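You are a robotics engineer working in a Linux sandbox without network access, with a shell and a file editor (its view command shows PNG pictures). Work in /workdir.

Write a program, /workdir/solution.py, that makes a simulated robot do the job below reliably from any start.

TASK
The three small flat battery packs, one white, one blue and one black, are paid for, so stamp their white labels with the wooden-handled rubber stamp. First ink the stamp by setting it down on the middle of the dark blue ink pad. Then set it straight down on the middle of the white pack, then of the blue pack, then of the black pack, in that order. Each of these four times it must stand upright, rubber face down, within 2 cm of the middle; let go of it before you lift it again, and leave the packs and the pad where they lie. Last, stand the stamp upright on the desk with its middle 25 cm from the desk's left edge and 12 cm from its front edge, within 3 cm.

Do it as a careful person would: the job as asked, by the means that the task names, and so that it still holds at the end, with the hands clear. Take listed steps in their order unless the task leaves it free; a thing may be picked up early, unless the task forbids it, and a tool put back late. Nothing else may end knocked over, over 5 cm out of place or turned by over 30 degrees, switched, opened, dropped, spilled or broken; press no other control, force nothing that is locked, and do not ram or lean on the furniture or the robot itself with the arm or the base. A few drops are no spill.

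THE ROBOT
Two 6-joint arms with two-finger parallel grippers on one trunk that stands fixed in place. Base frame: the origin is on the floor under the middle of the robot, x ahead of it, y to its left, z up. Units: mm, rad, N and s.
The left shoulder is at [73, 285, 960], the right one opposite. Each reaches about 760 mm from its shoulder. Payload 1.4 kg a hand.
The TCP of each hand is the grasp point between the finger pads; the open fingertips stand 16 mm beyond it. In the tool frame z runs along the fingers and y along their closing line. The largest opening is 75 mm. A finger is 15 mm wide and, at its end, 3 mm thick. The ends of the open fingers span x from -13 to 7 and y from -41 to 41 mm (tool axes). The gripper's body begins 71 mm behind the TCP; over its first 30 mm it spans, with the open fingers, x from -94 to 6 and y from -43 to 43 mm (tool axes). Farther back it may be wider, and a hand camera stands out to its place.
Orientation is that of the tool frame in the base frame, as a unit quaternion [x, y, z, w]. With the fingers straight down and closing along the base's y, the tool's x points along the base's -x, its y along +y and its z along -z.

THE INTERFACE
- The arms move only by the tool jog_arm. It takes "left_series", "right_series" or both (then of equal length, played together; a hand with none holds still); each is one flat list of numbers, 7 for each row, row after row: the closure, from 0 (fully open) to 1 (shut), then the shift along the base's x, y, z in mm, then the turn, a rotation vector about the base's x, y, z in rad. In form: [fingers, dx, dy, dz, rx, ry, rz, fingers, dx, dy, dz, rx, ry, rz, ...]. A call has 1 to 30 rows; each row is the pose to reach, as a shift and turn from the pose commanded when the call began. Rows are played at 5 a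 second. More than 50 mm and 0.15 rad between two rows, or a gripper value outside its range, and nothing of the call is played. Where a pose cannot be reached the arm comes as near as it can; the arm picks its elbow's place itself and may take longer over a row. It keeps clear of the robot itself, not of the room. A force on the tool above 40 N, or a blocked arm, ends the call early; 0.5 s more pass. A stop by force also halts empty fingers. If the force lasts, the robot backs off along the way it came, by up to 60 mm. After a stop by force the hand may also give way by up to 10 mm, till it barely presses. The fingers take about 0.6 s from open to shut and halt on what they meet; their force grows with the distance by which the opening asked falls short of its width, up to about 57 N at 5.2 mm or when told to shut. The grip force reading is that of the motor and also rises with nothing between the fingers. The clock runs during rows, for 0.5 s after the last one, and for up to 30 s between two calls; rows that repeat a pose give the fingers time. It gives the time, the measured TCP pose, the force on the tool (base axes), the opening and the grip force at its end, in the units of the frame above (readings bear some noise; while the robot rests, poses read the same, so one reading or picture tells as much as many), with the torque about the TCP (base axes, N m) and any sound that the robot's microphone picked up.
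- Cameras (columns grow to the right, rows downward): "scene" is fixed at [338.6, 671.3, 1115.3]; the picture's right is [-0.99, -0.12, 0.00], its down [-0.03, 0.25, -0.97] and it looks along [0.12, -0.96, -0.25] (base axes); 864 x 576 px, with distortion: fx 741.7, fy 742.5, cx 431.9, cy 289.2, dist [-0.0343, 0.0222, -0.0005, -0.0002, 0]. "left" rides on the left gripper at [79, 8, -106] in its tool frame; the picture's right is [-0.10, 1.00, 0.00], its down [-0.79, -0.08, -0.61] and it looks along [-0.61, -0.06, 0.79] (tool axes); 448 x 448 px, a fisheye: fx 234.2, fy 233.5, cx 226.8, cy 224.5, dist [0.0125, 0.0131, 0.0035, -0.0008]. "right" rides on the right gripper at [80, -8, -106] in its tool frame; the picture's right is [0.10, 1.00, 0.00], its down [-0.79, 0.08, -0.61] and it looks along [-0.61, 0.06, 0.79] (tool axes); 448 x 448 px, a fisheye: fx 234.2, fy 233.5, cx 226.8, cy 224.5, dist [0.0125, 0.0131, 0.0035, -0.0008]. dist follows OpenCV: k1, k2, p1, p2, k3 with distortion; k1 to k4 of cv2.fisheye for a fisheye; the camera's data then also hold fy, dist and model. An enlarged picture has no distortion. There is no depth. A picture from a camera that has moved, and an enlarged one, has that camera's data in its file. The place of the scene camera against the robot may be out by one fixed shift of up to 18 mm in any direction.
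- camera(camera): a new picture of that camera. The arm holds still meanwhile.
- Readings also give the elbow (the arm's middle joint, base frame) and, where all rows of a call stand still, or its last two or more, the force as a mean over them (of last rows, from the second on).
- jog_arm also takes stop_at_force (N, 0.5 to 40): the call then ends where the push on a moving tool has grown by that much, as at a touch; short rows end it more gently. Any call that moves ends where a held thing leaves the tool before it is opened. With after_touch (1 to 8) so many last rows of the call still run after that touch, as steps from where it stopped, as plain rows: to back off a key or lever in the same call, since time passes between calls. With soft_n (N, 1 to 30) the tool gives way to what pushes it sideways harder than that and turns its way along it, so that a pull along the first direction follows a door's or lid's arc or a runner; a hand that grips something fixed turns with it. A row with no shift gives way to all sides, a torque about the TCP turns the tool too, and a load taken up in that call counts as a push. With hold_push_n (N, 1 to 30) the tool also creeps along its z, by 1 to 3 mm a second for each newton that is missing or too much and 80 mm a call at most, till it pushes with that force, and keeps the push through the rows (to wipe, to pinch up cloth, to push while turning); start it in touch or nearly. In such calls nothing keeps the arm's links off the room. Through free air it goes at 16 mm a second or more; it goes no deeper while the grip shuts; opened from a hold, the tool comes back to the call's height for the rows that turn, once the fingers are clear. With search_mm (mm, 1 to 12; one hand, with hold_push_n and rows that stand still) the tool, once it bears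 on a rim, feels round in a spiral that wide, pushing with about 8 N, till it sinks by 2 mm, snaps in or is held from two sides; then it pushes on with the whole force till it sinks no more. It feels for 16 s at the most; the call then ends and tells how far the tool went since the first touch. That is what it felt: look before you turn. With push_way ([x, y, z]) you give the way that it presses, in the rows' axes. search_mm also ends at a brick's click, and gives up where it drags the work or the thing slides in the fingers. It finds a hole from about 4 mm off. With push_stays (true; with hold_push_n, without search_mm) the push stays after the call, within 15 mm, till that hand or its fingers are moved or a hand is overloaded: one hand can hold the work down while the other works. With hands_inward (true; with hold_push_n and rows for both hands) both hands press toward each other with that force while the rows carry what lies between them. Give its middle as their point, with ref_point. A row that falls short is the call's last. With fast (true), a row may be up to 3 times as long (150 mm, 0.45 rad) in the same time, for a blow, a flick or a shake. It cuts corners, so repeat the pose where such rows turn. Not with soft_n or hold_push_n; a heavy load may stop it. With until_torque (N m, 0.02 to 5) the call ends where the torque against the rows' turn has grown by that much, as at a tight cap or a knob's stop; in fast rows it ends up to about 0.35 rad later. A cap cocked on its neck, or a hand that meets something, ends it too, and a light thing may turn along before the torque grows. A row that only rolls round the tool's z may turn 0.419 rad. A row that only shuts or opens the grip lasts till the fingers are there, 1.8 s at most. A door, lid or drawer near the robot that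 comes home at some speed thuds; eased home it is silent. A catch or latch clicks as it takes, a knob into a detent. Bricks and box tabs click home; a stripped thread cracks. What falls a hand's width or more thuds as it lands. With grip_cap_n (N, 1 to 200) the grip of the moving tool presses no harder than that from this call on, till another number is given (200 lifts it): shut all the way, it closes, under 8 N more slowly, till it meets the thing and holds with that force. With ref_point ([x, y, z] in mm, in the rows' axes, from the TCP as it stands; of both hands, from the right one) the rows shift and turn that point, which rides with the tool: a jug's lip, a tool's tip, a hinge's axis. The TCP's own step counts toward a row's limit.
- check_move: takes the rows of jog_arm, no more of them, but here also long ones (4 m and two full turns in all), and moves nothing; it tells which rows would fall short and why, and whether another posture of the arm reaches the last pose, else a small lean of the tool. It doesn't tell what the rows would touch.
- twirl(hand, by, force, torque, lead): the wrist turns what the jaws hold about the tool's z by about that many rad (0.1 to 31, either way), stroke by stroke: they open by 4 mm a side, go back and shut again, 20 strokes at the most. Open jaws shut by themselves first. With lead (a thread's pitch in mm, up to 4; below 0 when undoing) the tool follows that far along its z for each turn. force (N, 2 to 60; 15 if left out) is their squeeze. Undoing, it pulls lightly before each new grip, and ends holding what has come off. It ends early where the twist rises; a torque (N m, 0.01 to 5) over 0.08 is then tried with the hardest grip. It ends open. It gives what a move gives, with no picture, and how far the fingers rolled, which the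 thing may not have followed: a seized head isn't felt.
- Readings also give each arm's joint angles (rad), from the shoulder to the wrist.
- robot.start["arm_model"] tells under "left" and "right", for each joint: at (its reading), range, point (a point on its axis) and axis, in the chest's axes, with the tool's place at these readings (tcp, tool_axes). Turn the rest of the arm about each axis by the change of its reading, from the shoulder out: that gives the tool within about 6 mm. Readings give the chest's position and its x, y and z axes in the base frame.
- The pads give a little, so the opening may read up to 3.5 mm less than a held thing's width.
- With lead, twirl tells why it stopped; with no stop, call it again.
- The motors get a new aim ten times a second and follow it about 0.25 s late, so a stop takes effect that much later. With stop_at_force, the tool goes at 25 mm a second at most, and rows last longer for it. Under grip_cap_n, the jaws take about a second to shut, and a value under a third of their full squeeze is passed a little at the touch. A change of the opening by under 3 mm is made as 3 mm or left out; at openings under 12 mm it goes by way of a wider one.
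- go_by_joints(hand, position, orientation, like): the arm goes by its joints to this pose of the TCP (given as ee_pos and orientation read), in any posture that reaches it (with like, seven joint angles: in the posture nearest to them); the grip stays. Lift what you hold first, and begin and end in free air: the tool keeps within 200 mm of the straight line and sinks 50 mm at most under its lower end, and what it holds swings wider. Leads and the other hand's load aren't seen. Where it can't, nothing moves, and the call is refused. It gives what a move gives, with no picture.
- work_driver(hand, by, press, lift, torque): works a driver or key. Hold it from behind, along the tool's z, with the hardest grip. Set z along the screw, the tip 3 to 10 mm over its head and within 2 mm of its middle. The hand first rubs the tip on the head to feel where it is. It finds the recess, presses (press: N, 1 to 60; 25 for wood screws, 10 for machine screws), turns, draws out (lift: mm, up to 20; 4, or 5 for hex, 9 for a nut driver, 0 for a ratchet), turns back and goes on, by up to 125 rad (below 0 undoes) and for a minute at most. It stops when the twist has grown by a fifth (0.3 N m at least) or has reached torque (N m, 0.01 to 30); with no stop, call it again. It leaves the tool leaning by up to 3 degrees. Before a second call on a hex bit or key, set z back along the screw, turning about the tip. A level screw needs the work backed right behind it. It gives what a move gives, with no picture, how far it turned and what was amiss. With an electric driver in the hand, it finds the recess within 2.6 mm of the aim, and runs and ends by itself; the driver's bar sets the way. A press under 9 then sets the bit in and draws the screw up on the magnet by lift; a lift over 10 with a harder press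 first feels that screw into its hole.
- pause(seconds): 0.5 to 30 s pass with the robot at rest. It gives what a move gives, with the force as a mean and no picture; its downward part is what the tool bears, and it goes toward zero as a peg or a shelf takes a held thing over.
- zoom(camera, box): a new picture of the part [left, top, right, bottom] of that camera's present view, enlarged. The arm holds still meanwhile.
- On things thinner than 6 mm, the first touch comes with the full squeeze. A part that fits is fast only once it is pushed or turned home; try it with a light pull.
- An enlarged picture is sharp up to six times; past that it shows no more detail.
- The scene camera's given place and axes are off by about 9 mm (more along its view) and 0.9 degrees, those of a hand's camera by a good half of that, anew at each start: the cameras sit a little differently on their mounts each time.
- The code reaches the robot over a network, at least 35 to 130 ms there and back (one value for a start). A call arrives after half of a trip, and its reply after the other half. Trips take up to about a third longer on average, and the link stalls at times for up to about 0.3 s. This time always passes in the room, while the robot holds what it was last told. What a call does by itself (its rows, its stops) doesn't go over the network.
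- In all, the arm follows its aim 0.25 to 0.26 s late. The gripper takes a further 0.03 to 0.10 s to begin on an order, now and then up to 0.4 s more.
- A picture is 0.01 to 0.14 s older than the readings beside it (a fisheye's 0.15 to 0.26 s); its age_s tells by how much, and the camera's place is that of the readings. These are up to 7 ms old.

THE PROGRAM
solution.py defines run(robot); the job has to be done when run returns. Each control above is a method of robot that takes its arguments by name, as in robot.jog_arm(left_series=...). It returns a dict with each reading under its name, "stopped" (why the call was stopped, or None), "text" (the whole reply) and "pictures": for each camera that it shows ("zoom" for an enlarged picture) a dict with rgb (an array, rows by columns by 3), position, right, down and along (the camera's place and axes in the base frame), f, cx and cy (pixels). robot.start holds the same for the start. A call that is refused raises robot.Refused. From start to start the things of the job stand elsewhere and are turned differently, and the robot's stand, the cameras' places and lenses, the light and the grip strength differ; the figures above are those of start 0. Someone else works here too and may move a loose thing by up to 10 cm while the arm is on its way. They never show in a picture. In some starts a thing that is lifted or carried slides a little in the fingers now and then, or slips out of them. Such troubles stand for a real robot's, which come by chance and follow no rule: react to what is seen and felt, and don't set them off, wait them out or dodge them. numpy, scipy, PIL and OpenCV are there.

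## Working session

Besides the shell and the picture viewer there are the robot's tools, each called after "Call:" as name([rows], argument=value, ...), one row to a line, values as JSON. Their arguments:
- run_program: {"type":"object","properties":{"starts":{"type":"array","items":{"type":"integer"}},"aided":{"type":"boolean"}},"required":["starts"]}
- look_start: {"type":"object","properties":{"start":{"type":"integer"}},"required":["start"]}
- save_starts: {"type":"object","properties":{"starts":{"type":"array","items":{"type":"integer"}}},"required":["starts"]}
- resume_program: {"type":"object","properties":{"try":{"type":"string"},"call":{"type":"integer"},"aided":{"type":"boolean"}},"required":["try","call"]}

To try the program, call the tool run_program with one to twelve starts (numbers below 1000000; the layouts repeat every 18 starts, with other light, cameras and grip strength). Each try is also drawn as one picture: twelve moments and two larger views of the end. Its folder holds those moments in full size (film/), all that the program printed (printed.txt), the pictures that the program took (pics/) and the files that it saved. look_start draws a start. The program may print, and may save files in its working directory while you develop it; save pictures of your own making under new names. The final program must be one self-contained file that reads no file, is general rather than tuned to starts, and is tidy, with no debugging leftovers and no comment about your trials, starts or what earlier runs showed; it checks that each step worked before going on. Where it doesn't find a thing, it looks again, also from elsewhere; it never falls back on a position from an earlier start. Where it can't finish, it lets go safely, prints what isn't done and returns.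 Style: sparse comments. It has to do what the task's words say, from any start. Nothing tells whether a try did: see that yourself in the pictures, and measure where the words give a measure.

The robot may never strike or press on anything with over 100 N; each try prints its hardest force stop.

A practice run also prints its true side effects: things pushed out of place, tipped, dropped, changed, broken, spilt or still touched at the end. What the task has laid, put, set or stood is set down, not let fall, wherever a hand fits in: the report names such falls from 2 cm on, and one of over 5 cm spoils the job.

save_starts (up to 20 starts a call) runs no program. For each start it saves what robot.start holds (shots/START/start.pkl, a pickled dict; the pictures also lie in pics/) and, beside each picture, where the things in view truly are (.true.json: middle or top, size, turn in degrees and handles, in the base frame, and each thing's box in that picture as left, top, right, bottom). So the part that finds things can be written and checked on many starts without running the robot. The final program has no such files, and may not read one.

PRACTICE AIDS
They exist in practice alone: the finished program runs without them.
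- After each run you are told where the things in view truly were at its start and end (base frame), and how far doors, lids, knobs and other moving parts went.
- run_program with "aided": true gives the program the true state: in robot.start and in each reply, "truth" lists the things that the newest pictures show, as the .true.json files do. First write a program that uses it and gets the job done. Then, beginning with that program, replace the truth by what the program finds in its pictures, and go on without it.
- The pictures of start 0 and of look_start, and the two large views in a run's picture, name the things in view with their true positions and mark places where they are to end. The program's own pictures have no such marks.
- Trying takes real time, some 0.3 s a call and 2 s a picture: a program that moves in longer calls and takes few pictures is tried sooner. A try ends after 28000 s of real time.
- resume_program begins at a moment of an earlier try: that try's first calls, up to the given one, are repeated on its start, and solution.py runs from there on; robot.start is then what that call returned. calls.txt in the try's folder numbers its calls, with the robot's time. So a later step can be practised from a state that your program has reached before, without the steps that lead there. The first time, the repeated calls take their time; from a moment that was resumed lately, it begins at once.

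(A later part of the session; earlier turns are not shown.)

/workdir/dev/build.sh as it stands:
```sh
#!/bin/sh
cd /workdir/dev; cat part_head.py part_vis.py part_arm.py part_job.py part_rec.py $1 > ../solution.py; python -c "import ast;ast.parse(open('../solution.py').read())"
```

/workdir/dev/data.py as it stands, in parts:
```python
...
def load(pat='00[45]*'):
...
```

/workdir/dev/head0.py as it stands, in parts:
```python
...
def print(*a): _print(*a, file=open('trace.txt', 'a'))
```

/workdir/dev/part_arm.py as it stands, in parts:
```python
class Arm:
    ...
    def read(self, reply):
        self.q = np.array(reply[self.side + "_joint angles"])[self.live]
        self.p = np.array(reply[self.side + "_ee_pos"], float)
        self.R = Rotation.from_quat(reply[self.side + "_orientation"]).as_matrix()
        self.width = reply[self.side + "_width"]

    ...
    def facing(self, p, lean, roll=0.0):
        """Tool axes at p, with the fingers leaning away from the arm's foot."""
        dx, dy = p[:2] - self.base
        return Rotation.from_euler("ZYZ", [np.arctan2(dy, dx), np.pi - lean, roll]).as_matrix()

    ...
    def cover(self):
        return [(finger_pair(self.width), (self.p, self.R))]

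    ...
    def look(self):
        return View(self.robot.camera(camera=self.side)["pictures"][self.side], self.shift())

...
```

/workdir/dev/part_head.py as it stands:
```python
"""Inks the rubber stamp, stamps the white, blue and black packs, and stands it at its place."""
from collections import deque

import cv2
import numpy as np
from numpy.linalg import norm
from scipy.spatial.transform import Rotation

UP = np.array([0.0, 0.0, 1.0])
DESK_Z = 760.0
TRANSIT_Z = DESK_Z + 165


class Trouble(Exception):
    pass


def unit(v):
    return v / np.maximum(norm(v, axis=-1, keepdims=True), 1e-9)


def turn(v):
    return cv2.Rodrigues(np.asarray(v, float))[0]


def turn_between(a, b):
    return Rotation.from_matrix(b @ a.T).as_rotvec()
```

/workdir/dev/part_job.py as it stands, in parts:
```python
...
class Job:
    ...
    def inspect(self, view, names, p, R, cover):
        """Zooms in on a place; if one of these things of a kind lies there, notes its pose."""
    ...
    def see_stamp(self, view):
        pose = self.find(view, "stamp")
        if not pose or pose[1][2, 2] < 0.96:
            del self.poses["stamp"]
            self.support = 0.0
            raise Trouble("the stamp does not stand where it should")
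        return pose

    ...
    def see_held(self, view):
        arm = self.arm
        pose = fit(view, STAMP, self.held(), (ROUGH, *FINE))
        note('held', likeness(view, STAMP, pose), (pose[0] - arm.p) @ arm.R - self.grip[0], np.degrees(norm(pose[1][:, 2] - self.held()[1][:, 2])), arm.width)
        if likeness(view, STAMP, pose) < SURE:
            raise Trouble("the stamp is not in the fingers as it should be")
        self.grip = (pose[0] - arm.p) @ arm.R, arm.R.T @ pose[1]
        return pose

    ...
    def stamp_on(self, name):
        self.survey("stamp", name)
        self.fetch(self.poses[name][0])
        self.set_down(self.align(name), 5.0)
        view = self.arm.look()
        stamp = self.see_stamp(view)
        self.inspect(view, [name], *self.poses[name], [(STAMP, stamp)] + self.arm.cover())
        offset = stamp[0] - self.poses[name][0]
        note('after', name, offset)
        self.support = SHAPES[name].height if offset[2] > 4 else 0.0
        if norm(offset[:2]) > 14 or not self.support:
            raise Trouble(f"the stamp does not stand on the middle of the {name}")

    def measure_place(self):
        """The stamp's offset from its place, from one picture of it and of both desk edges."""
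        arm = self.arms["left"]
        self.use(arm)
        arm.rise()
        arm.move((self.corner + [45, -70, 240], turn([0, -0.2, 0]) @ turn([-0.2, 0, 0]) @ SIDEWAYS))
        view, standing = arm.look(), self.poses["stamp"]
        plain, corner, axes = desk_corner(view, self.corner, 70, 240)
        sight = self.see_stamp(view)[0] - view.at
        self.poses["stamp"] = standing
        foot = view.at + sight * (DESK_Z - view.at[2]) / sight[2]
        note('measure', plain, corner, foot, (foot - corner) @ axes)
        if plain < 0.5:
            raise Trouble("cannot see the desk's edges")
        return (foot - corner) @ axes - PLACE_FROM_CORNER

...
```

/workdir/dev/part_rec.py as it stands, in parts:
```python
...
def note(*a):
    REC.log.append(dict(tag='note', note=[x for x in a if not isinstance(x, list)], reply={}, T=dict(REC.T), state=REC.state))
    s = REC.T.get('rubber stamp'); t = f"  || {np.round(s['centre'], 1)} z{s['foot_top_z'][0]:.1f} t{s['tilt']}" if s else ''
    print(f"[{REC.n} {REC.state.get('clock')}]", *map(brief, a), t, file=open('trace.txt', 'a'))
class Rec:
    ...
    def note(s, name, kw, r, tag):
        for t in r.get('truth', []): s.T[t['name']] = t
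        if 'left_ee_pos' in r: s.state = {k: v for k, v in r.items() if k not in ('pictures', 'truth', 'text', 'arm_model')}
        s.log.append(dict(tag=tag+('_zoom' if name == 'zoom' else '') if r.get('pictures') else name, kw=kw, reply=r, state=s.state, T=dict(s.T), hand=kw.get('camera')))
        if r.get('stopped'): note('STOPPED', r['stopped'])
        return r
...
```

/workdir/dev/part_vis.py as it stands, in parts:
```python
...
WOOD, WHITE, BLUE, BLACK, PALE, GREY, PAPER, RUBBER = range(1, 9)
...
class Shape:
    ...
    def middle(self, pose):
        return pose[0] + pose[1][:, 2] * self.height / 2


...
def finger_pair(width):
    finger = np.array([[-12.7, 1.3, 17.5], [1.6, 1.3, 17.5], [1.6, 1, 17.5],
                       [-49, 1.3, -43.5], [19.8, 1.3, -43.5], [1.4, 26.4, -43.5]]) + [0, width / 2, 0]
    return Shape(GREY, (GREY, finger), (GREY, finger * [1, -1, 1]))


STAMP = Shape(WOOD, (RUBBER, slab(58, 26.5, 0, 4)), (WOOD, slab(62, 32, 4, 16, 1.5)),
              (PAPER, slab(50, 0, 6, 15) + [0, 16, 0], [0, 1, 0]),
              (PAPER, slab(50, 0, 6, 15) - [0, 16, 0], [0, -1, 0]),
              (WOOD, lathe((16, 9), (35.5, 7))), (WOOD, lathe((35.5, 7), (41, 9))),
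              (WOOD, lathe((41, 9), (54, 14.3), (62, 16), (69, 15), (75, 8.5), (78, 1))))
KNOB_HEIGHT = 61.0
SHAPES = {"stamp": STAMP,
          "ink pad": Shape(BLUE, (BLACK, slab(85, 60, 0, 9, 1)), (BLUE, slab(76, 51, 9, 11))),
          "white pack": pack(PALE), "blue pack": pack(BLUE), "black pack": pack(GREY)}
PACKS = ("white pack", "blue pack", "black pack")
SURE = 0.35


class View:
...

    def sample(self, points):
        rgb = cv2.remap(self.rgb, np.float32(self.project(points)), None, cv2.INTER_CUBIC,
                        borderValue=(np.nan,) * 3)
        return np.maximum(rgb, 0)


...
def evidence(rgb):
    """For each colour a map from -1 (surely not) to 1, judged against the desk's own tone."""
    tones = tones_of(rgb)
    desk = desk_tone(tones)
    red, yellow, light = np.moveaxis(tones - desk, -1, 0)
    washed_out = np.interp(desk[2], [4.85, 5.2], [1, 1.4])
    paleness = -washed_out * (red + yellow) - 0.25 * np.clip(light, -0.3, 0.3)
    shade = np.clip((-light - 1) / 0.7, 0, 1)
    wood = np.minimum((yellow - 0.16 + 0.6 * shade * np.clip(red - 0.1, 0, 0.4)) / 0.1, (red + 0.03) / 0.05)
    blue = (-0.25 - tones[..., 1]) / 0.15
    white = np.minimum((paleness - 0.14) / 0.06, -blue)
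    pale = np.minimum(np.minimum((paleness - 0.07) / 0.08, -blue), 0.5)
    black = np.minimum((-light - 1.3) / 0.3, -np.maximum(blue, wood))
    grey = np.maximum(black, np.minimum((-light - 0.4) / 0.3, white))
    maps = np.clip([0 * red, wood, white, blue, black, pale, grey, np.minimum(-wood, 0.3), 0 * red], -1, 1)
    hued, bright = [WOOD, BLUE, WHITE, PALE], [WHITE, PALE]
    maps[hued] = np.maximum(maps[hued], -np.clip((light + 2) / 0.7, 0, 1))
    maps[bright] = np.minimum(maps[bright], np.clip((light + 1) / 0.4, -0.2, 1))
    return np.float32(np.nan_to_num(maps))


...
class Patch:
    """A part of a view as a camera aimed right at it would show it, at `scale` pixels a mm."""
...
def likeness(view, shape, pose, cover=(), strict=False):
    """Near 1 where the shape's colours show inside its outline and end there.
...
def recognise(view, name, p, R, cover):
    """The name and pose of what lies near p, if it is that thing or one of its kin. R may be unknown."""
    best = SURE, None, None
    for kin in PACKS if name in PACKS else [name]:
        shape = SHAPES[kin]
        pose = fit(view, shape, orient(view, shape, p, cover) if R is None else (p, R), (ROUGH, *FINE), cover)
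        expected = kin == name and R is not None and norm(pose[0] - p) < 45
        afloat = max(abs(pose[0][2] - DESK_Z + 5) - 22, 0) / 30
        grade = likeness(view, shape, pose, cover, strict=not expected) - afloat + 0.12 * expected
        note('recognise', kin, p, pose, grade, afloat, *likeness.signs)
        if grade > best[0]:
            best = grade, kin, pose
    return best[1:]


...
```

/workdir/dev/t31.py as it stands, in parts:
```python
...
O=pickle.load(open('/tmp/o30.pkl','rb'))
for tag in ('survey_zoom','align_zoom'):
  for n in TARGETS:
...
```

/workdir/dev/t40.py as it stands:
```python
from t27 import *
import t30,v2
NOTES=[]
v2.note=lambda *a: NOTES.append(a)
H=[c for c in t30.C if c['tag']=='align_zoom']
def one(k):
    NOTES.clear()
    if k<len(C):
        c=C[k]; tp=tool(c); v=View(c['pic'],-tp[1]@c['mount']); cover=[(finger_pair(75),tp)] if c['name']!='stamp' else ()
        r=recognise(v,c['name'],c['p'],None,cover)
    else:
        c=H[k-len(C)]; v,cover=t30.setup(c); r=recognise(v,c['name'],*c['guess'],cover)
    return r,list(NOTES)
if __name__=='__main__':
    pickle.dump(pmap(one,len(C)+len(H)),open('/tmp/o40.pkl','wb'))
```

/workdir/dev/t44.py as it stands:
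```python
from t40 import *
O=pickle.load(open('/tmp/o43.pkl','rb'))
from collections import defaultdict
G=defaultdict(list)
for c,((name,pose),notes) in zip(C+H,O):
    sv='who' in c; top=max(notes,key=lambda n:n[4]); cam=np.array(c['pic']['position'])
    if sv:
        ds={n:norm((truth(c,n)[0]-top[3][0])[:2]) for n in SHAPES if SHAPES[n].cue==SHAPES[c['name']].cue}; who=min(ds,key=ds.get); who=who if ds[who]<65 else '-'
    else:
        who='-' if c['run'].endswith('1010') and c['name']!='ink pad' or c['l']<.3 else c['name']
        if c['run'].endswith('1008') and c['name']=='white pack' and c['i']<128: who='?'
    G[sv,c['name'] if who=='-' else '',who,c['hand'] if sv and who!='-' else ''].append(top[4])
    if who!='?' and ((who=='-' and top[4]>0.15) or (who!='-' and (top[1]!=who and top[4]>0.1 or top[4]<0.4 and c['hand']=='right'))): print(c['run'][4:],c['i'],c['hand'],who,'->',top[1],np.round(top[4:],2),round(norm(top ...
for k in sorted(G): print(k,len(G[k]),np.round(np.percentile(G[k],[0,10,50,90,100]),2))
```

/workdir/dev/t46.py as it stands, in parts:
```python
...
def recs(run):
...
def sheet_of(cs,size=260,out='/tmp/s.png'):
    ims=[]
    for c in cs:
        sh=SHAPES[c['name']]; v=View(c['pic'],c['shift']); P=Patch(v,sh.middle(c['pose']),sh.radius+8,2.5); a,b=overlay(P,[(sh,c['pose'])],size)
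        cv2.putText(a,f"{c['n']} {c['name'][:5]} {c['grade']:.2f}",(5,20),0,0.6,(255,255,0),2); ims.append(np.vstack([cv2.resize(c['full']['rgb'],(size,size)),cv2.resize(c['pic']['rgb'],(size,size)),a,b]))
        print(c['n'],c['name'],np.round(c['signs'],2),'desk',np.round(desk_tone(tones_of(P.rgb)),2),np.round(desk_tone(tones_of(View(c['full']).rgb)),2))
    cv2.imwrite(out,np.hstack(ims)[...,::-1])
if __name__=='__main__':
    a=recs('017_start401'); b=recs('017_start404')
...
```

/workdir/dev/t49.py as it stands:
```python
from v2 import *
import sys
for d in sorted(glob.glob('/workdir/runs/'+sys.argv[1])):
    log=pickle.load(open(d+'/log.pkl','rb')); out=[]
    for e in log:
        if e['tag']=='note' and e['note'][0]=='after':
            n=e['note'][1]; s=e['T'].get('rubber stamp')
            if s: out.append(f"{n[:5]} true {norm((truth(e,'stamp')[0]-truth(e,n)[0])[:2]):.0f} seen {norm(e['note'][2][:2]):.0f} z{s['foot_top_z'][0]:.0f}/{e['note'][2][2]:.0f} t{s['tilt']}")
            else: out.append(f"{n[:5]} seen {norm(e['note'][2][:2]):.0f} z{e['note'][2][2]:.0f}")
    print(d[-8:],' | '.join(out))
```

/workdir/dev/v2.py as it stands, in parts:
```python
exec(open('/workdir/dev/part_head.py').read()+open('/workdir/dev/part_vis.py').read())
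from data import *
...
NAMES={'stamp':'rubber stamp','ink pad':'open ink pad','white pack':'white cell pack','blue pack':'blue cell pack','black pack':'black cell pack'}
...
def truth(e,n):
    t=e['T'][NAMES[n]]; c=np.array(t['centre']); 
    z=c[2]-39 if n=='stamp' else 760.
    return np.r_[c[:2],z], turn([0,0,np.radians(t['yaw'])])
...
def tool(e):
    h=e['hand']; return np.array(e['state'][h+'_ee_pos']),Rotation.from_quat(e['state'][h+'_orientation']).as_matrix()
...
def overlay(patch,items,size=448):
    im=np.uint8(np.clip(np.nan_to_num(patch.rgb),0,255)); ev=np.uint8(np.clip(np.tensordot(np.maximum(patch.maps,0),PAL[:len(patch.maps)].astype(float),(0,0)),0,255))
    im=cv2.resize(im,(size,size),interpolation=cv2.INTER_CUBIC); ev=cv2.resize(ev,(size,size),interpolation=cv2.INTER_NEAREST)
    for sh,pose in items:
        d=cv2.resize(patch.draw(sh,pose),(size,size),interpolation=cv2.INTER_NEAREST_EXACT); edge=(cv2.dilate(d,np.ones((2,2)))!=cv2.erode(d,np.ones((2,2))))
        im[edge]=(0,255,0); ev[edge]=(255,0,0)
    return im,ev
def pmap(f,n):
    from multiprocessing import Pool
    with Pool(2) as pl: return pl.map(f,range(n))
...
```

View /tmp/s.png

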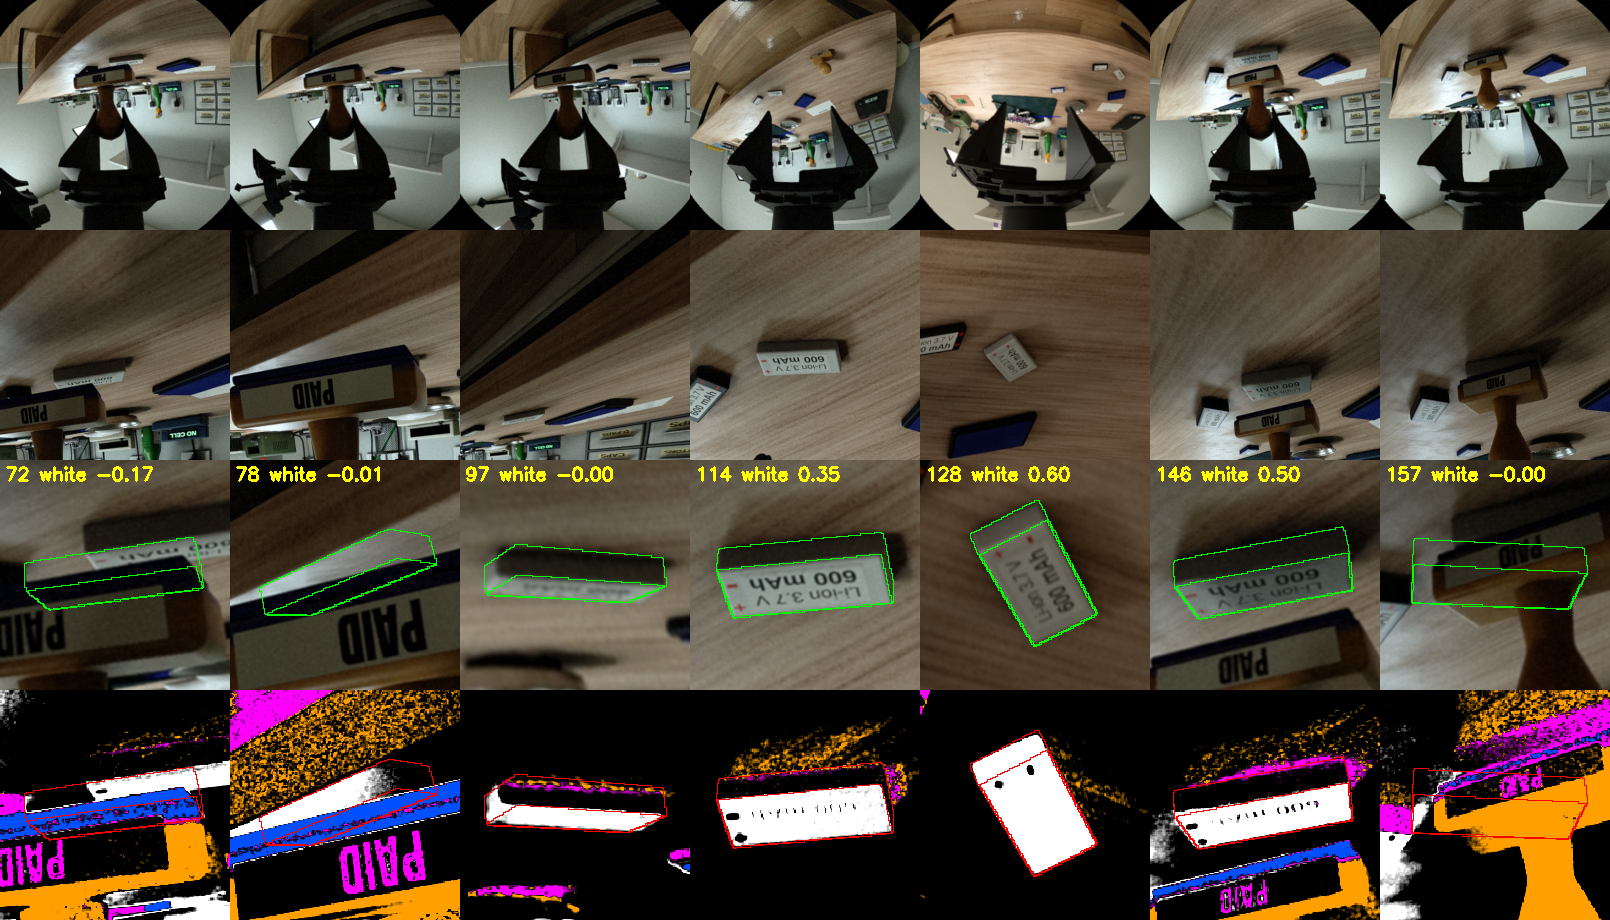

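```bash
cd /workdir/dev; grep -n -B14 "after black" ../runs/019_start406/trace.txt | cut -c1-150; grep -n -B12 "after ink" ../runs/019_start407/trace.txt | cut -c1-150; cat > t50.py <<'E'
from t46 import *
b=[c for c in recs('019_start406') if c['tag']=='stamp_on_zoom']
a=[c for c in recs('019_start404') if c['n']==116 and c['name']!='blue pack']
sheet_of([b[-4],b[-1]]+a,size=260)
E
python t50.py
```

```text
121-[130 133.8] recognise black pack [ 460.4 -193.9  755.1] [ 455.9 -194.1  753.1] 0.83 0.00 0.83 0.91 2.22 4.00   || [ 518. -224.  832.] z793.0 t1
122-[130 133.8] way [-70.3  31.6 -22.6] -2.07 0.10   || [ 518. -224.  832.] z793.0 t1
123-[132 138.4] held 0.71 [-0.4  0.2  0.4] 0.74 28.80   || [ 449. -192.  833.] z794.0 t1
124-[133 138.4] recognise white pack [ 455.9 -194.1  753.1] [ 483.  -190.6  742.9] -0.11 0.00 0.55 0.80 2.04 0.00   || [ 448. -192.  833.] z794.0 t1
125-[133 138.4] recognise blue pack [ 455.9 -194.1  753.1] [ 462.2 -194.1  752.9] -0.02 0.00 0.27 0.85 2.27 0.00   || [ 448. -192.  833.] z794.0 t1
126-[133 138.4] recognise black pack [ 455.9 -194.1  753.1] [ 461.2 -194.3  752.9] 0.98 0.00 0.86 0.86 2.27   || [ 448. -192.  833.] z794.0 t1
127-[133 138.4] way [  4.   -1.5 -28.6] -2.25 0.01   || [ 448. -192.  833.] z794.0 t1
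128-[134 141.2] low [-0.8 -1.5  6.1]   || [ 449. -194.  811.] z772.0 t1
129-[135 142.4] touch [2.4 1.5 4.1]   || [ 453. -193.  809.] z770.0 t1
130-[137 145.8] pressed [4.5 2.1 4.5]   || [ 455. -192.  810.] z770.0 t1
131-[141 148.8] recognise stamp [ 464.5 -191.3  767.7] [ 463.7 -194.5  766.5] 1.01 0.00 0.89 0.89   || [ 455. -192.  809.] z770.0 t0
132-[142 148.8] recognise white pack [ 461.2 -194.3  752.9] [ 484.3 -191.4  739.6] -0.15 0.00 0.21 0.39 0.62 0.00   || [ 455. -192.  809.] z770.0 t0
133-[142 148.8] recognise blue pack [ 461.2 -194.3  752.9] [ 452.6 -196.2  761.5] -0.02 0.00 0.08 0.38 0.65 0.00   || [ 455. -192.  809.] z770.0 t0
134-[142 148.8] recognise black pack [ 461.2 -194.3  752.9] [ 452.3 -196.5  761.7] 0.49 0.00 0.82 0.37 0.65   || [ 455. -192.  809.] z770.0 t0
135:[142 148.8] after black pack [11.5  2.   4.8]   || [ 455. -192.  809.] z770.0 t0
32-[34 38.5] way [195.9 110.3 -34.4] -3.20 0.03   || [ 431. -131.  833.] z793.0 t1
33-[36 43.4] held 0.80 [ 0.3  0.4 -0.5] 0.98 29.10   || [625. -21. 831.] z792.0 t1
34-[37 43.4] recognise ink pad [633.2 -17.3 756. ] [620.4 -29.9 759.8] 1.00 0.00 0.88 1.00   || [625. -21. 831.] z792.0 t1
35-[37 43.4] way [ -9.4 -11.6 -23. ] 0.55 0.01   || [625. -21. 831.] z792.0 t1
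36-[39 45.4] held 0.76 [ 0.  -0.2 -0.2] 0.29 29.10   || [610. -31. 821.] z781.0 t2
37-[40 45.4] recognise ink pad [620.4 -29.9 759.8] [623.1 -31.4 759.8] 0.92 0.00 0.80 0.95   || [610. -31. 821.] z781.0 t2
38-[40 45.4] way [  7.8  -0.  -14.2] 0.57 0.03   || [610. -31. 821.] z781.0 t2
39-[44 50.4] low [-0.7 -0.   4.2]   || [615. -33. 811.] z772.0 t1
40-[45 51.5] touch [2.  0.2 1.5]   || [619. -32. 810.] z771.0 t0
41-[47 54.9] pressed [6.2 2.1 2.6]   || [623. -30. 810.] z771.0 t1
42-[51 57.8] recognise stamp [630.2 -28.8 773.5] [629.4 -29.6 772.4] 0.98 0.00 0.87 0.87   || [623. -30. 810.] z771.0 t0
43-[52 57.8] recognise ink pad [623.1 -31.4 759.8] [623.6 -30.5 757.1] 0.96 0.00 0.84 1.00   || [623. -30. 810.] z771.0 t0
44:[52 57.8] after ink pad [ 5.8  0.9 15.2]   || [623. -30. 810.] z771.0 t0
141 stamp [0.   0.89 0.89] desk [0.06 0.14 4.63] [0.07 0.17 4.5 ]
142 black pack [0.   0.82 0.37 0.65] desk [0.07 0.15 4.61] [0.07 0.17 4.5 ]
116 white pack [0.   0.37 0.66 0.78 2.38] desk [0.06 0.12 4.66] [0.12 0.21 4.72]
116 black pack [0.   0.45 0.63 0.92 2.35] desk [0.06 0.12 4.63] [0.12 0.21 4.72]
```

View /tmp/s.png

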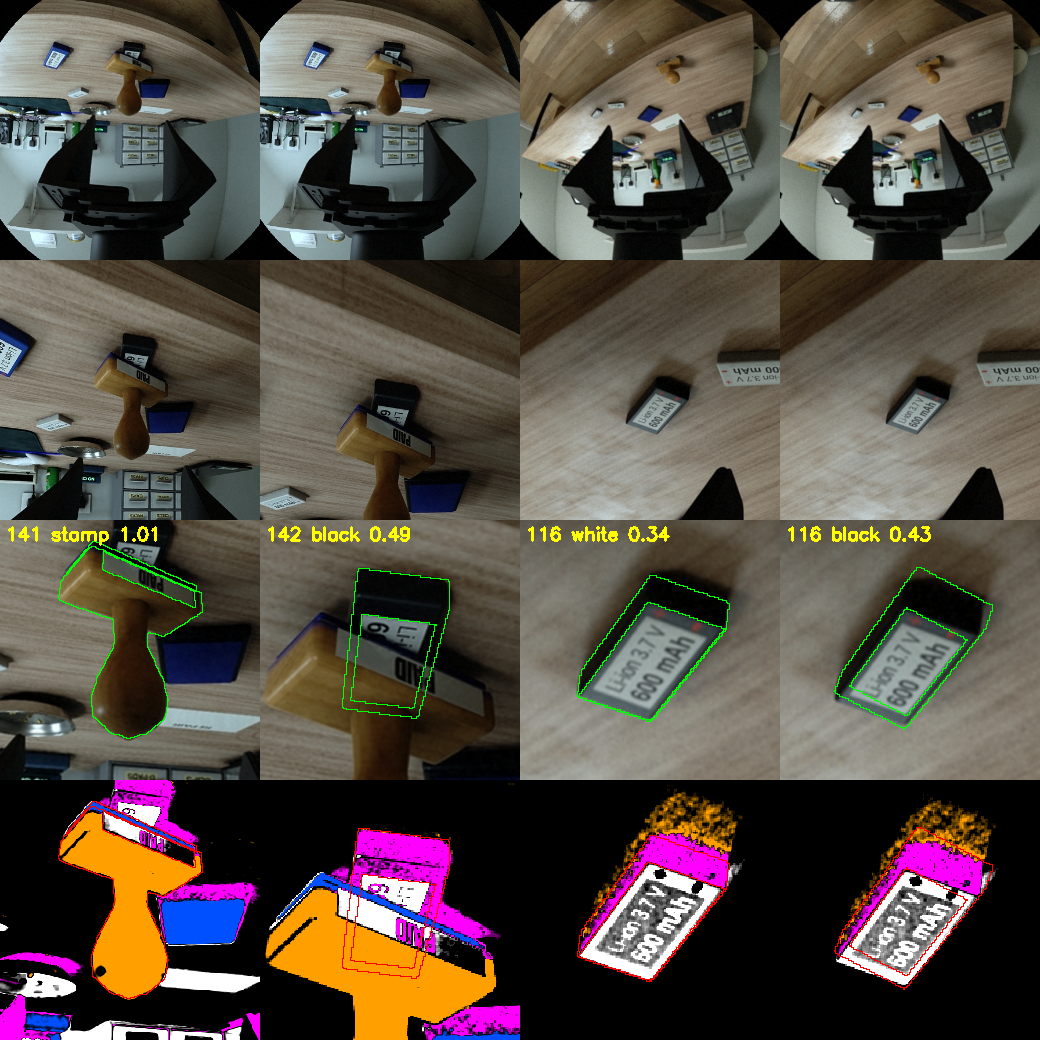

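```bash
cd /workdir/dev; python - <<'E'
s=open('part_vis.py').read()
def rep(a,b):
    global s
    assert s.count(a)==1,a
    s=s.replace(a,b)
rep("""    pale = np.minimum(np.minimum((paleness - 0.07) / 0.08, -blue), 0.5)
""","""    pale = np.clip((paleness - 0.07) / 0.08, np.interp(light, [-0.6, -0.3], [-0.1, -1]), 0.5)
    pale = np.minimum(np.minimum(pale, -blue), np.interp(light, [-2.1, -1.7, -1, -0.6], [-1, -0.1, -0.1, 1]))
""")
rep("""    hued, bright = [WOOD, BLUE, WHITE, PALE], [WHITE, PALE]
""","""    hued = [WOOD, BLUE, WHITE]
""")
rep("maps[bright] = np.minimum(maps[bright],","maps[WHITE] = np.minimum(maps[WHITE],")
rep("""    def sample(self, points):""","""    def at_height(self, p, z):
        \"\"\"The point at height z on the line of sight through p.\"\"\"
        return self.at + (p - self.at) * (z - self.at[2]) / (p[2] - self.at[2])

    def sample(self, points):""")
rep("SURE = 0.35\n","SURE, SURE_IF_EXPECTED = 0.35, 0.23\n")
rep("    best = SURE, None, None\n","    best = 0.0, None, None\n")
rep("""        grade = likeness(view, shape, pose, cover, strict=not expected) - afloat + 0.12 * expected
        note('recognise', kin, p, pose, grade, afloat, *likeness.signs)
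""","""        grade = likeness(view, shape, pose, cover, not expected) - afloat - (SURE_IF_EXPECTED if expected else SURE)
        note('recognise', kin, p, pose, grade + SURE, afloat, *likeness.signs)
""")
open('part_vis.py','w').write(s)
s=open('part_job.py').read()
rep("""        view = self.arm.look()
        stamp = self.see_stamp(view)
        self.inspect(view, [name], *self.poses[name], [(STAMP, stamp)] + self.arm.cover())
        offset = stamp[0] - self.poses[name][0]
""","""        view, (p, R) = self.arm.look(), self.poses[name]
        stamp = self.see_stamp(view)
        self.inspect(view, [name], p, R, [(STAMP, stamp)] + self.arm.cover())
        offset = stamp[0] - view.at_height(self.poses[name][0], p[2])
""")
rep("""        sight = self.see_stamp(view)[0] - view.at
        self.poses["stamp"] = standing
        foot = view.at + sight * (DESK_Z - view.at[2]) / sight[2]
""","""        foot = view.at_height(self.see_stamp(view)[0], DESK_Z)
        self.poses["stamp"] = standing
""")
rep("if likeness(view, STAMP, pose) < SURE:","if likeness(view, STAMP, pose) < SURE_IF_EXPECTED:")
open('part_job.py','w').write(s)
E
cat > t51.py <<'E'
from t46 import *
import v2
NOTES=[]
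v2.note=lambda *a: NOTES.append(a)
A=[]
for d in sorted(glob.glob('/workdir/runs/01[79]_*')):
    r=d.split('/')[-1]
    for c in recs(r):
        if c['name']=='white pack' and c['tag']=='survey_zoom' and all(NAMES[n] in c['T'] for n in PACKS):
            ds={n:norm((truth(c,n)[0]-c['p'])[:2]) for n in PACKS}; c['who']=min(ds,key=ds.get); c['run']=r
            if ds[c['who']]<55: A.append(c)
def one(k):
    c=A[k]; NOTES.clear(); recognise(View(c['pic'],c['shift']),'white pack',c['p'],None,[(finger_pair(75),c['tp'])]); return [n[4] for n in NOTES]
if __name__=='__main__':
    O=pmap(one,len(A)); m=[]
    for c,o in zip(A,O):
        k=PACKS.index(c['who']); m.append((o[k],max(x for i,x in enumerate(o) if i!=k)))
        if m[-1][0]<0.55 or m[-1][0]-m[-1][1]<0.3: print(c['run'],c['n'],c['hand'],c['who'],np.round(o,2))
    print(len(A),np.round(np.percentile(m,[0,10,50,90,100],axis=0),2).T)
E
time python t51.py; time python t40.py; sed 's#o43.pkl#o40.pkl#' t44.py > t52.py; python t52.py
```

```text
017_start401 112 left blue pack [ 0.19 -0.81 -0.36]
017_start402 12 right black pack [-0.    0.05  0.01]
017_start404 120 left white pack [ 0.52 -0.29 -0.11]
017_start404 121 left black pack [0.24 0.01 0.4 ]
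017_start404 125 left white pack [ 0.52 -0.59 -0.64]
017_start404 133 right white pack [0.54 0.01 0.04]
019_start404 116 left black pack [0.27 0.01 0.42]
53 [[-0.81  0.53  0.82  0.92  0.94]
 [-0.59 -0.11  0.05  0.27  0.57]]
start2000 35 right - -> stamp [0.18 0.2  0.49 0.49] 538
start2007 44 left - -> black pack [0.81 0.   0.81 0.99 1.03 4.42] 640
start2007 54 left - -> white pack [0.21 0.   0.38 0.21 1.26 0.32] 757
start2009 50 left blue pack -> white pack [0.4  0.   0.44 0.59 0.86 2.48] 579
start2016 58 left blue pack -> white pack [0.17 0.   0.31 0.27 0.23 1.85] 667
start2018 44 left - -> white pack [0.16 0.   0.27 0.6  0.43 2.33] 961
start1010 99 left - -> white pack [0.38 0.   0.41 0.95 1.26] 144
start1010 101 left - -> black pack [0.25 0.27 0.8  0.81 1.67 2.4 ] 101
start1010 110 left - -> white pack [0.35 0.   0.62 0.91 0.28] 243
start1010 133 left - -> white pack [0.63 0.   0.59 0.97 0.57] 215
start1010 150 left - -> white pack [0.77 0.   0.65 0.97 0.72] 223
start1010 234 left - -> white pack [0.22 0.22 0.7  0.98 0.36] 182
start1010 434 left - -> white pack [0.17 0.32 0.7  0.98 0.44] 199
start1010 459 left - -> white pack [0.31 0.33 0.69 0.99 0.63] 201
start1010 562 left - -> white pack [0.34 0.34 0.68 0.99 0.7 ] 203
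(False, '', '?', '') 12 [-0.75 -0.72  0.8   0.88  0.9 ]
(False, '', 'black pack', '') 13 [0.9  0.93 1.   1.01 1.05]
(False, '', 'blue pack', '') 14 [0.87 0.92 1.   1.03 1.07]
(False, '', 'ink pad', '') 18 [0.8  0.88 0.93 0.98 1.03]
(False, '', 'white pack', '') 18 [0.69 0.71 0.84 0.91 0.93]
(False, 'white pack', '-', '') 100 [-2.22 -1.41 -0.45  0.1   0.77]
(True, '', 'black pack', 'left') 7 [0.67 0.68 0.77 0.83 0.85]
(True, '', 'black pack', 'right') 39 [0.7  0.78 0.82 0.86 0.91]
(True, '', 'blue pack', 'left') 8 [0.17 0.19 0.45 0.68 0.73]
(True, '', 'blue pack', 'right') 36 [0.81 0.85 0.89 0.92 0.94]
(True, '', 'ink pad', 'left') 9 [0.75 0.78 0.81 0.84 0.87]
(True, '', 'ink pad', 'right') 39 [0.6  0.76 0.82 0.86 0.88]
(True, '', 'stamp', 'left') 8 [0.41 0.46 0.84 0.88 0.88]
(True, '', 'stamp', 'right') 36 [0.87 0.9  0.92 0.94 0.95]
(True, '', 'white pack', 'left') 7 [-0.58 -0.37  0.1   0.38  0.62]
(True, '', 'white pack', 'right') 37 [0.54 0.72 0.76 0.82 0.86]
(True, 'ink pad', '-', '') 42 [-3.1  -2.89 -1.03 -0.11  0.01]
(True, 'stamp', '-', '') 16 [-2.67 -2.52 -1.46 -0.25  0.18]
(True, 'white pack', '-', '') 298 [-1.76 -0.74 -0.41 -0.1   0.81]
real	0m20.679s
user	0m37.548s
sys	0m0.529s

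real	4m31.822s
user	8m54.289s
sys	0m1.150s
```

```bash
cd /workdir/dev; python t44.py | grep -v "^(False\|start1010"; cat > t53.py <<'E'
from t40 import *
O=pickle.load(open('/tmp/o40.pkl','rb')); ims=[]
for c,(r,notes) in zip(C,O):
    if (c['run'][-4:],c['i']) in (('2009',50),('2016',58),('2007',44)) :
        v=View(c['pic'],-tool(c)[1]@c['mount'])
        for n in notes[:2] if c['i']!=44 else notes[2:]:
            sh=SHAPES[n[1]]; P=Patch(v,sh.middle(n[3]),sh.radius+8,2.5); a,b=overlay(P,[(sh,n[3])],260); print(c['run'],n[1],np.round(n[3][0]),np.round(n[4:],2))
            ims.append(np.vstack([cv2.resize(c['pic']['rgb'],(260,260)),a,b]))
cv2.imwrite('/tmp/s.png',np.hstack(ims)[...,::-1])
E
python t53.py
```

```text
start2007 44 left - -> black pack [0.82 0.   0.82 0.99 1.03 3.48] 632
start2016 58 left blue pack -> white pack [0.11 0.   0.18 0.37 0.25 0.95] 654
(True, '', 'black pack', 'left') 7 [0.72 0.73 0.8  0.84 0.84]
(True, '', 'black pack', 'right') 39 [0.69 0.78 0.83 0.87 0.91]
(True, '', 'blue pack', 'left') 8 [0.11 0.17 0.4  0.68 0.73]
(True, '', 'blue pack', 'right') 36 [0.81 0.86 0.89 0.92 0.94]
(True, '', 'ink pad', 'left') 9 [0.75 0.79 0.82 0.84 0.84]
(True, '', 'ink pad', 'right') 39 [0.6  0.76 0.82 0.87 0.89]
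(True, '', 'stamp', 'left') 10 [-0.34 -0.03  0.85  0.88  0.89]
(True, '', 'stamp', 'right') 36 [0.87 0.9  0.93 0.95 0.95]
(True, '', 'white pack', 'left') 6 [-0.8  -0.75  0.16  0.38  0.5 ]
(True, '', 'white pack', 'right') 37 [0.56 0.63 0.75 0.83 0.86]
(True, 'ink pad', '-', '') 42 [-3.1  -2.83 -1.01 -0.11  0.01]
(True, 'stamp', '-', '') 14 [-2.77 -2.54 -1.66 -0.31  0.13]
(True, 'white pack', '-', '') 299 [-1.76 -0.73 -0.44 -0.1   0.82]
014_start2007 black pack [ 466. -358.  773.] [0.81 0.   0.81 0.99 1.03 4.42]
014_start2009 white pack [ 489. -253.  739.] [0.4  0.   0.44 0.59 0.86 2.48]
014_start2009 blue pack [ 480. -233.  749.] [0.29 0.   0.36 0.62 1.07 3.1 ]
015_start2016 white pack [ 577. -341.  764.] [0.17 0.   0.31 0.27 0.23 1.85]
015_start2016 blue pack [ 575. -338.  760.] [-0.05  0.    0.01  0.25  0.36  3.98]
```

View /tmp/s.png

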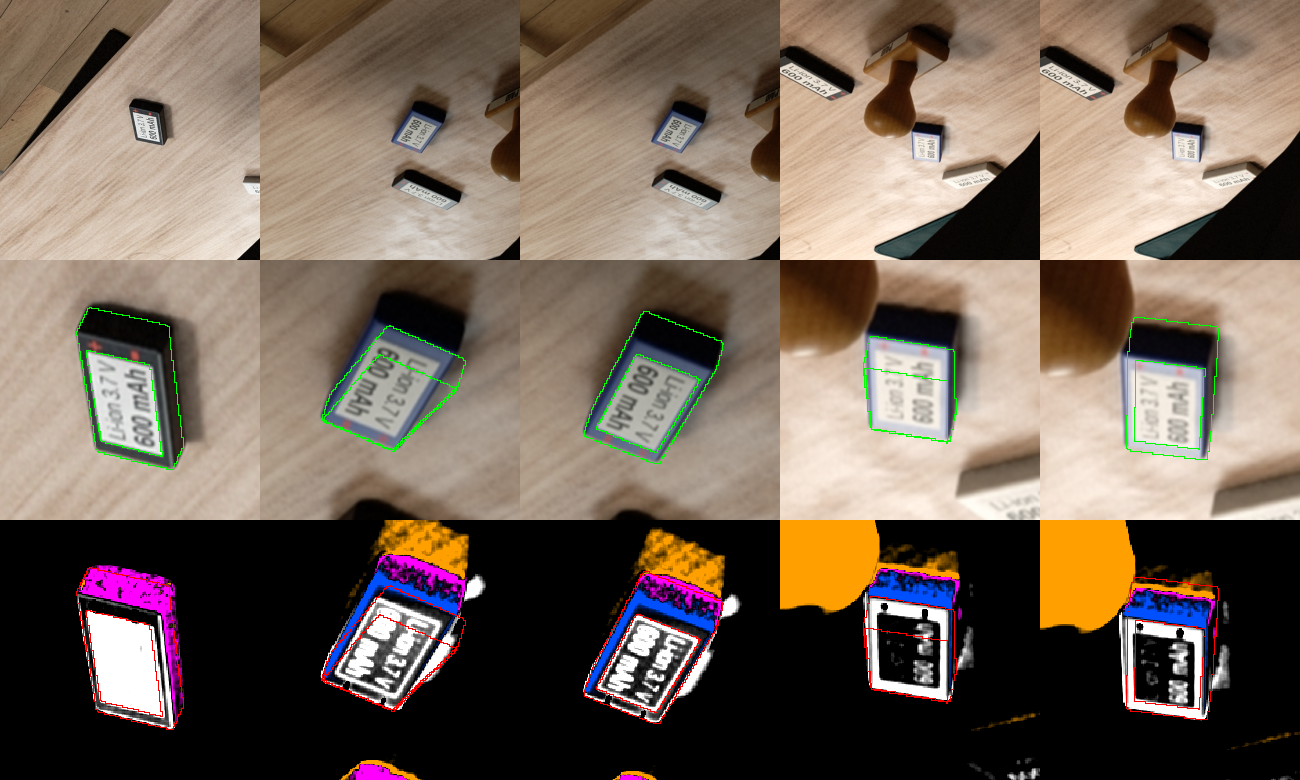

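```bash
cd /workdir/dev; cat > tail6.py <<'E'

RNG = np.random.default_rng()
_take = Job.take
def take(self):
    d = RNG.uniform(0.08, 0.24) * (-1 if self.lean > 0.9 else RNG.choice([-1, 1])); self.lean += d
    try: _take(self)
    finally: self.lean -= d
    k = self.grip[0] + KNOB_HEIGHT * self.grip[1][:, 2]; p = self.arm.p
    Q = self.arm.facing(p, self.lean).T @ self.arm.facing(p, self.lean + d)
    self.grip = k + Q @ (self.grip[0] - k) + RNG.uniform(-4, 4, 3) * [1, 0, 1], Q @ self.grip[1]; self.plumb = Q @ self.plumb
    note('SLID', float(np.degrees(d)))
Job.take = take
E
./build.sh tail6.py
```

```text
(no output)
```

Call:
run_program(starts=[410,411,412,413], aided=true)

```text
start 410: the program ran to its end; ended at 158 s after 136 calls; force stops 0; side effects: none; picture: runs/020_start410/film.png
truly, at the start (base frame, mm): rubber stamp middle [440.0, 96.0, 799.0], turned -90.0 degrees; open ink pad middle [542.0, -34.0, 765.0], turned 152.0 degrees; white cell pack middle [575.0, -144.0, 765.0], turned 104.0 degrees; blue cell pack middle [620.0, -223.0, 765.0], turned -51.0 degrees; black cell pack middle [427.0, -48.0, 765.0], turned -47.0 degrees; repair desk middle [790.0, -400.0, 380.0], turned -90.0 degrees
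truly, at the end (base frame, mm): rubber stamp middle [506.0, 155.0, 799.0], turned -75.0 degrees; open ink pad middle [542.0, -34.0, 765.0], turned 152.0 degrees; white cell pack middle [575.0, -144.0, 765.0], turned 104.0 degrees; blue cell pack middle [621.0, -223.0, 765.0], turned -52.0 degrees; black cell pack middle [427.0, -48.0, 765.0], turned -47.0 degrees; repair desk middle [790.0, -400.0, 380.0], turned -90.0 degrees
truly, parts that move: parts scale tare button slides from 0 (shut) to 2 (open) mm: -0 at the start, -0 to -0 on the way, -0 at the end; inner thumbstick turns from 0 (shut) to 22 (open) degrees: 0 at the start, 0 to 0 on the way, 0 at the end
Done: find the desk's corner
Done: set the stamp on the ink pad
Done: set the stamp on the white pack
Done: set the stamp on the blue pack
Done: set the stamp on the black pack
Done: stand the stamp at its place

start 411: the program ran to its end; ended at 235 s after 191 calls; force stops 0; side effects: none; picture: runs/020_start411/film.png
truly, at the start (base frame, mm): rubber stamp middle [582.0, 47.0, 799.0], turned -90.0 degrees; open ink pad middle [664.0, 13.0, 765.0], turned 127.0 degrees; white cell pack middle [553.0, -27.0, 765.0], turned -89.0 degrees; blue cell pack middle [582.0, -148.0, 765.0], turned 58.0 degrees; black cell pack middle [514.0, -225.0, 765.0], turned 178.0 degrees; repair desk middle [840.0, -350.0, 380.0], turned -90.0 degrees
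truly, at the end (base frame, mm): rubber stamp middle [574.0, 203.0, 799.0], turned -71.0 degrees; open ink pad middle [664.0, 13.0, 765.0], turned 127.0 degrees; white cell pack middle [554.0, -28.0, 765.0], turned -90.0 degrees; blue cell pack middle [582.0, -148.0, 765.0], turned 58.0 degrees; black cell pack middle [517.0, -225.0, 765.0], turned 178.0 degrees; repair desk middle [840.0, -350.0, 380.0], turned -90.0 degrees
truly, parts that move: parts scale tare button slides from 0 (shut) to 2 (open) mm: -0 at the start, -0 to -0 on the way, -0 at the end; charge key slides from 0 (shut) to 2 (open) mm: -0 at the start, -0 to -0 on the way, -0 at the end
Done: find the desk's corner
Done: set the stamp on the ink pad
Done: set the stamp on the white pack
Done: set the stamp on the blue pack
Done: set the stamp on the black pack
Setback: the left hand cannot reach [ 501. -211.  876.]
Done: stand the stamp at its place

start 412: the program ran to its end; ended at 327 s after 254 calls; force stops 0; side effects: none; picture: runs/020_start412/film.png
truly, at the start (base frame, mm): rubber stamp middle [579.0, -50.0, 799.0], turned -90.0 degrees; open ink pad middle [657.0, -84.0, 765.0], turned 67.0 degrees; white cell pack middle [697.0, -330.0, 765.0], turned -177.0 degrees; blue cell pack middle [611.0, -355.0, 765.0], turned 18.0 degrees; black cell pack middle [543.0, -145.0, 765.0], turned -5.0 degrees; repair desk middle [840.0, -450.0, 380.0], turned -90.0 degrees; brass screw middle [753.0, -230.0, 775.0], turned 94.0 degrees; brass screw middle [754.0, -212.0, 775.0], turned -156.0 degrees
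truly, at the end (base frame, mm): rubber stamp middle [565.0, 107.0, 799.0], turned -79.0 degrees; open ink pad middle [657.0, -84.0, 765.0], turned 67.0 degrees; white cell pack middle [698.0, -330.0, 765.0], turned -177.0 degrees; blue cell pack middle [613.0, -355.0, 765.0], turned 18.0 degrees; black cell pack middle [544.0, -145.0, 765.0], turned -5.0 degrees; repair desk middle [840.0, -450.0, 380.0], turned -90.0 degrees
truly, parts that move: parts scale tare button slides from 0 (shut) to 2 (open) mm: -0 at the start, -0 to -0 on the way, -0 at the end
Done: find the desk's corner
Done: set the stamp on the ink pad
Done: set the stamp on the white pack
Done: set the stamp on the blue pack
Done: set the stamp on the black pack
Setback: the stamp does not get to its place
Done: stand the stamp at its place

start 413: the program ran to its end; ended at 179 s after 147 calls; force stops 0; side effects: none; picture: runs/020_start413/film.png
truly, at the start (base frame, mm): rubber stamp middle [513.0, -23.0, 799.0], turned -90.0 degrees; open ink pad middle [647.0, -24.0, 765.0], turned 69.0 degrees; white cell pack middle [588.0, -338.0, 765.0], turned -47.0 degrees; blue cell pack middle [504.0, -287.0, 765.0], turned 84.0 degrees; black cell pack middle [531.0, -165.0, 765.0], turned -123.0 degrees; repair desk middle [840.0, -450.0, 380.0], turned -90.0 degrees
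truly, at the end (base frame, mm): rubber stamp middle [578.0, 99.0, 799.0], turned -84.0 degrees; open ink pad middle [647.0, -24.0, 765.0], turned 69.0 degrees; white cell pack middle [590.0, -338.0, 765.0], turned -47.0 degrees; blue cell pack middle [505.0, -287.0, 765.0], turned 84.0 degrees; black cell pack middle [531.0, -165.0, 765.0], turned -123.0 degrees; repair desk middle [840.0, -450.0, 380.0], turned -90.0 degrees
truly, parts that move: parts scale tare button slides from 0 (shut) to 2 (open) mm: -0 at the start, -0 to -0 on the way, -0 at the end; charge key slides from 0 (shut) to 2 (open) mm: -0 at the start, -0 to -0 on the way, -0 at the end
Done: find the desk's corner
Done: set the stamp on the ink pad
Done: set the stamp on the white pack
Done: set the stamp on the blue pack
Done: set the stamp on the black pack
Done: stand the stamp at its place
```

```bash
cd /workdir/dev; python t49.py '020_*'; grep -h "SLID\|held\|low\|touch\|pressed\|measure\|SETB\|recognise stamp" ../runs/020_start412/trace.txt | awk '/SLID/{n++} n>=5' | grep -v "recognise" | cut -c1-140; grep -h "SLID\|SETB\|measure" ../runs/020_start411/trace.txt | cut -c1-140
```

```text
start410 ink p true 1 seen 0 z771/11 t0 | white true 3 seen 2 z770/7 t0 | blue  true 2 seen 2 z770/9 t0 | black true 2 seen 3 z770/9 t0
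start411 ink p true 2 seen 3 z771/14 t0 | white true 8 seen 2 z770/9 t0 | blue  true 4 seen 6 z770/10 t0 | black true 3 seen 1 z770/16 t0
start412 ink p true 4 seen 5 z771/11 t0 | white true 9 seen 5 z770/8 t0 | blue  true 3 seen 1 z770/10 t0 | black true 3 seen 2 z770/11 t0
start413 ink p true 2 seen 3 z771/12 t0 | white true 9 seen 5 z770/8 t0 | blue  true 8 seen 5 z770/8 t0 | black true 2 seen 4 z770/9 t0
[113 129.2] SLID -12.85   || [ 540. -144.  834.] z795.0 t0
[115 133.1] held 0.77 [-9.5 -0.1  7.7] 13.21 28.80   || [561. 106. 832.] z788.0 t12
[116 135.6] low [ 1.3 -0.9  6.9]   || [550.  99. 802.] z761.0 t4
[117 137.0] touch [1.9 0.  5.4]   || [551. 100. 801.] z760.0 t4
[119 140.4] pressed [4.1 2.5 6.7]   || [554. 101. 801.] z760.0 t5
[128 154.9] measure 0.84 [445.6 357.5 760. ] [547.2 111.8 760. ] [ 104.  -244.7    0. ]   || [556. 102. 799.] z760.0 t0
[155 184.0] SLID -11.27   || [553. 102. 828.] z789.0 t1
[157 185.6] held 0.74 [-7.6  0.4  6.2] 11.19 28.80   || [558. 100. 832.] z788.0 t10
[159 188.9] low [0.3 0.6 6.4]   || [548. 104. 805.] z765.0 t3
[160 190.3] touch [1.  0.4 1.4]   || [549. 104. 800.] z760.0 t3
[162 193.8] pressed [ 1.8 -0.3  1.9]   || [549. 104. 800.] z760.0 t3
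[171 206.2] measure 0.83 [449.6 357.5 760. ] [546.1 116.3 760. ] [  98.9 -240.3    0. ]   || [551. 103. 799.] z760.0 t0
[182 221.9] SLID -12.05   || [550. 103. 832.] z793.0 t1
[184 223.5] held 0.74 [-12.2  -0.1   6.4] 12.36 28.60   || [559.  98. 834.] z790.0 t11
[185 226.1] low [-1.1 -1.1  6. ]   || [545. 102. 804.] z764.0 t3
[186 227.5] touch [ 0.8 -1.1  1.9]   || [546. 102. 800.] z760.0 t3
[188 230.9] pressed [ 1.5 -0.8  2.6]   || [547. 101. 800.] z760.0 t3
[197 243.3] measure 0.83 [449.6 357.5 760. ] [543.6 113.6 760. ] [  96.4 -243.     0. ]   || [548. 101. 799.] z760.0 t0
[209 260.3] SLID 11.03   || [549. 102. 832.] z792.0 t1
[211 261.7] held 0.70 [ 6.3  0.4 -7.2] 10.49 28.60   || [579.  90. 834.] z790.0 t12
[214 266.0] low [ 0.8 -0.7  7.4]   || [589.  85. 805.] z764.0 t3
[215 267.4] touch [ 0.8 -0.6  2. ]   || [589.  85. 800.] z760.0 t3
[217 270.8] pressed [ 2.2 -2.3  2.2]   || [591.  85. 800.] z760.0 t2
[226 283.4] measure 0.83 [449.6 357.5 760. ] [583.5  98.3 760. ] [ 133.9 -259.3    0. ]   || [590.  85. 799.] z760.0 t0
[226 283.4] SETBACK the stamp does not get to its place   || [590.  85. 799.] z760.0 t0
[238 299.8] SLID 9.47   || [590.  85. 831.] z791.0 t1
[240 301.2] held 0.72 [ 9.6  1.  -7.4] 8.58 28.60   || [550. 114. 831.] z788.0 t10
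[241 303.6] low [-0.7  0.2  6.3]   || [562. 109. 806.] z765.0 t4
[242 305.0] touch [ 0.8 -0.6  0.8]   || [564. 108. 800.] z760.0 t3
[244 308.4] pressed [ 3.5 -2.   1.4]   || [567. 107. 800.] z760.0 t2
[253 320.9] measure 0.83 [449.6 357.5 760. ] [559.6 119.2 760. ] [ 112.4 -237.2    0. ]   || [565. 107. 799.] z760.0 t0
[27 36.8] SLID -5.99   || [581.  48. 831.] z792.0 t1
[55 64.5] SLID -4.65   || [667.  16. 834.] z795.0 t1
[87 100.7] SLID 11.32   || [544. -24. 832.] z793.0 t1
[114 128.2] SLID -6.62   || [ 584. -147.  834.] z795.0 t0
[134 153.5] SETBACK the left hand cannot reach [ 501. -211.  876.]   || [ 520. -224.  809.] z770.0 t0
[149 171.4] SLID -9.91   || [ 518. -223.  832.] z793.0 t1
[175 205.8] SLID 10.95   || [508.  23. 831.] z791.0 t1
[190 228.2] measure 0.90 [457.2 456.8 760. ] [572.6 206.3 760. ] [ 122.9 -246.9    0. ]   || [574. 203. 799.] z760.0 t0
```

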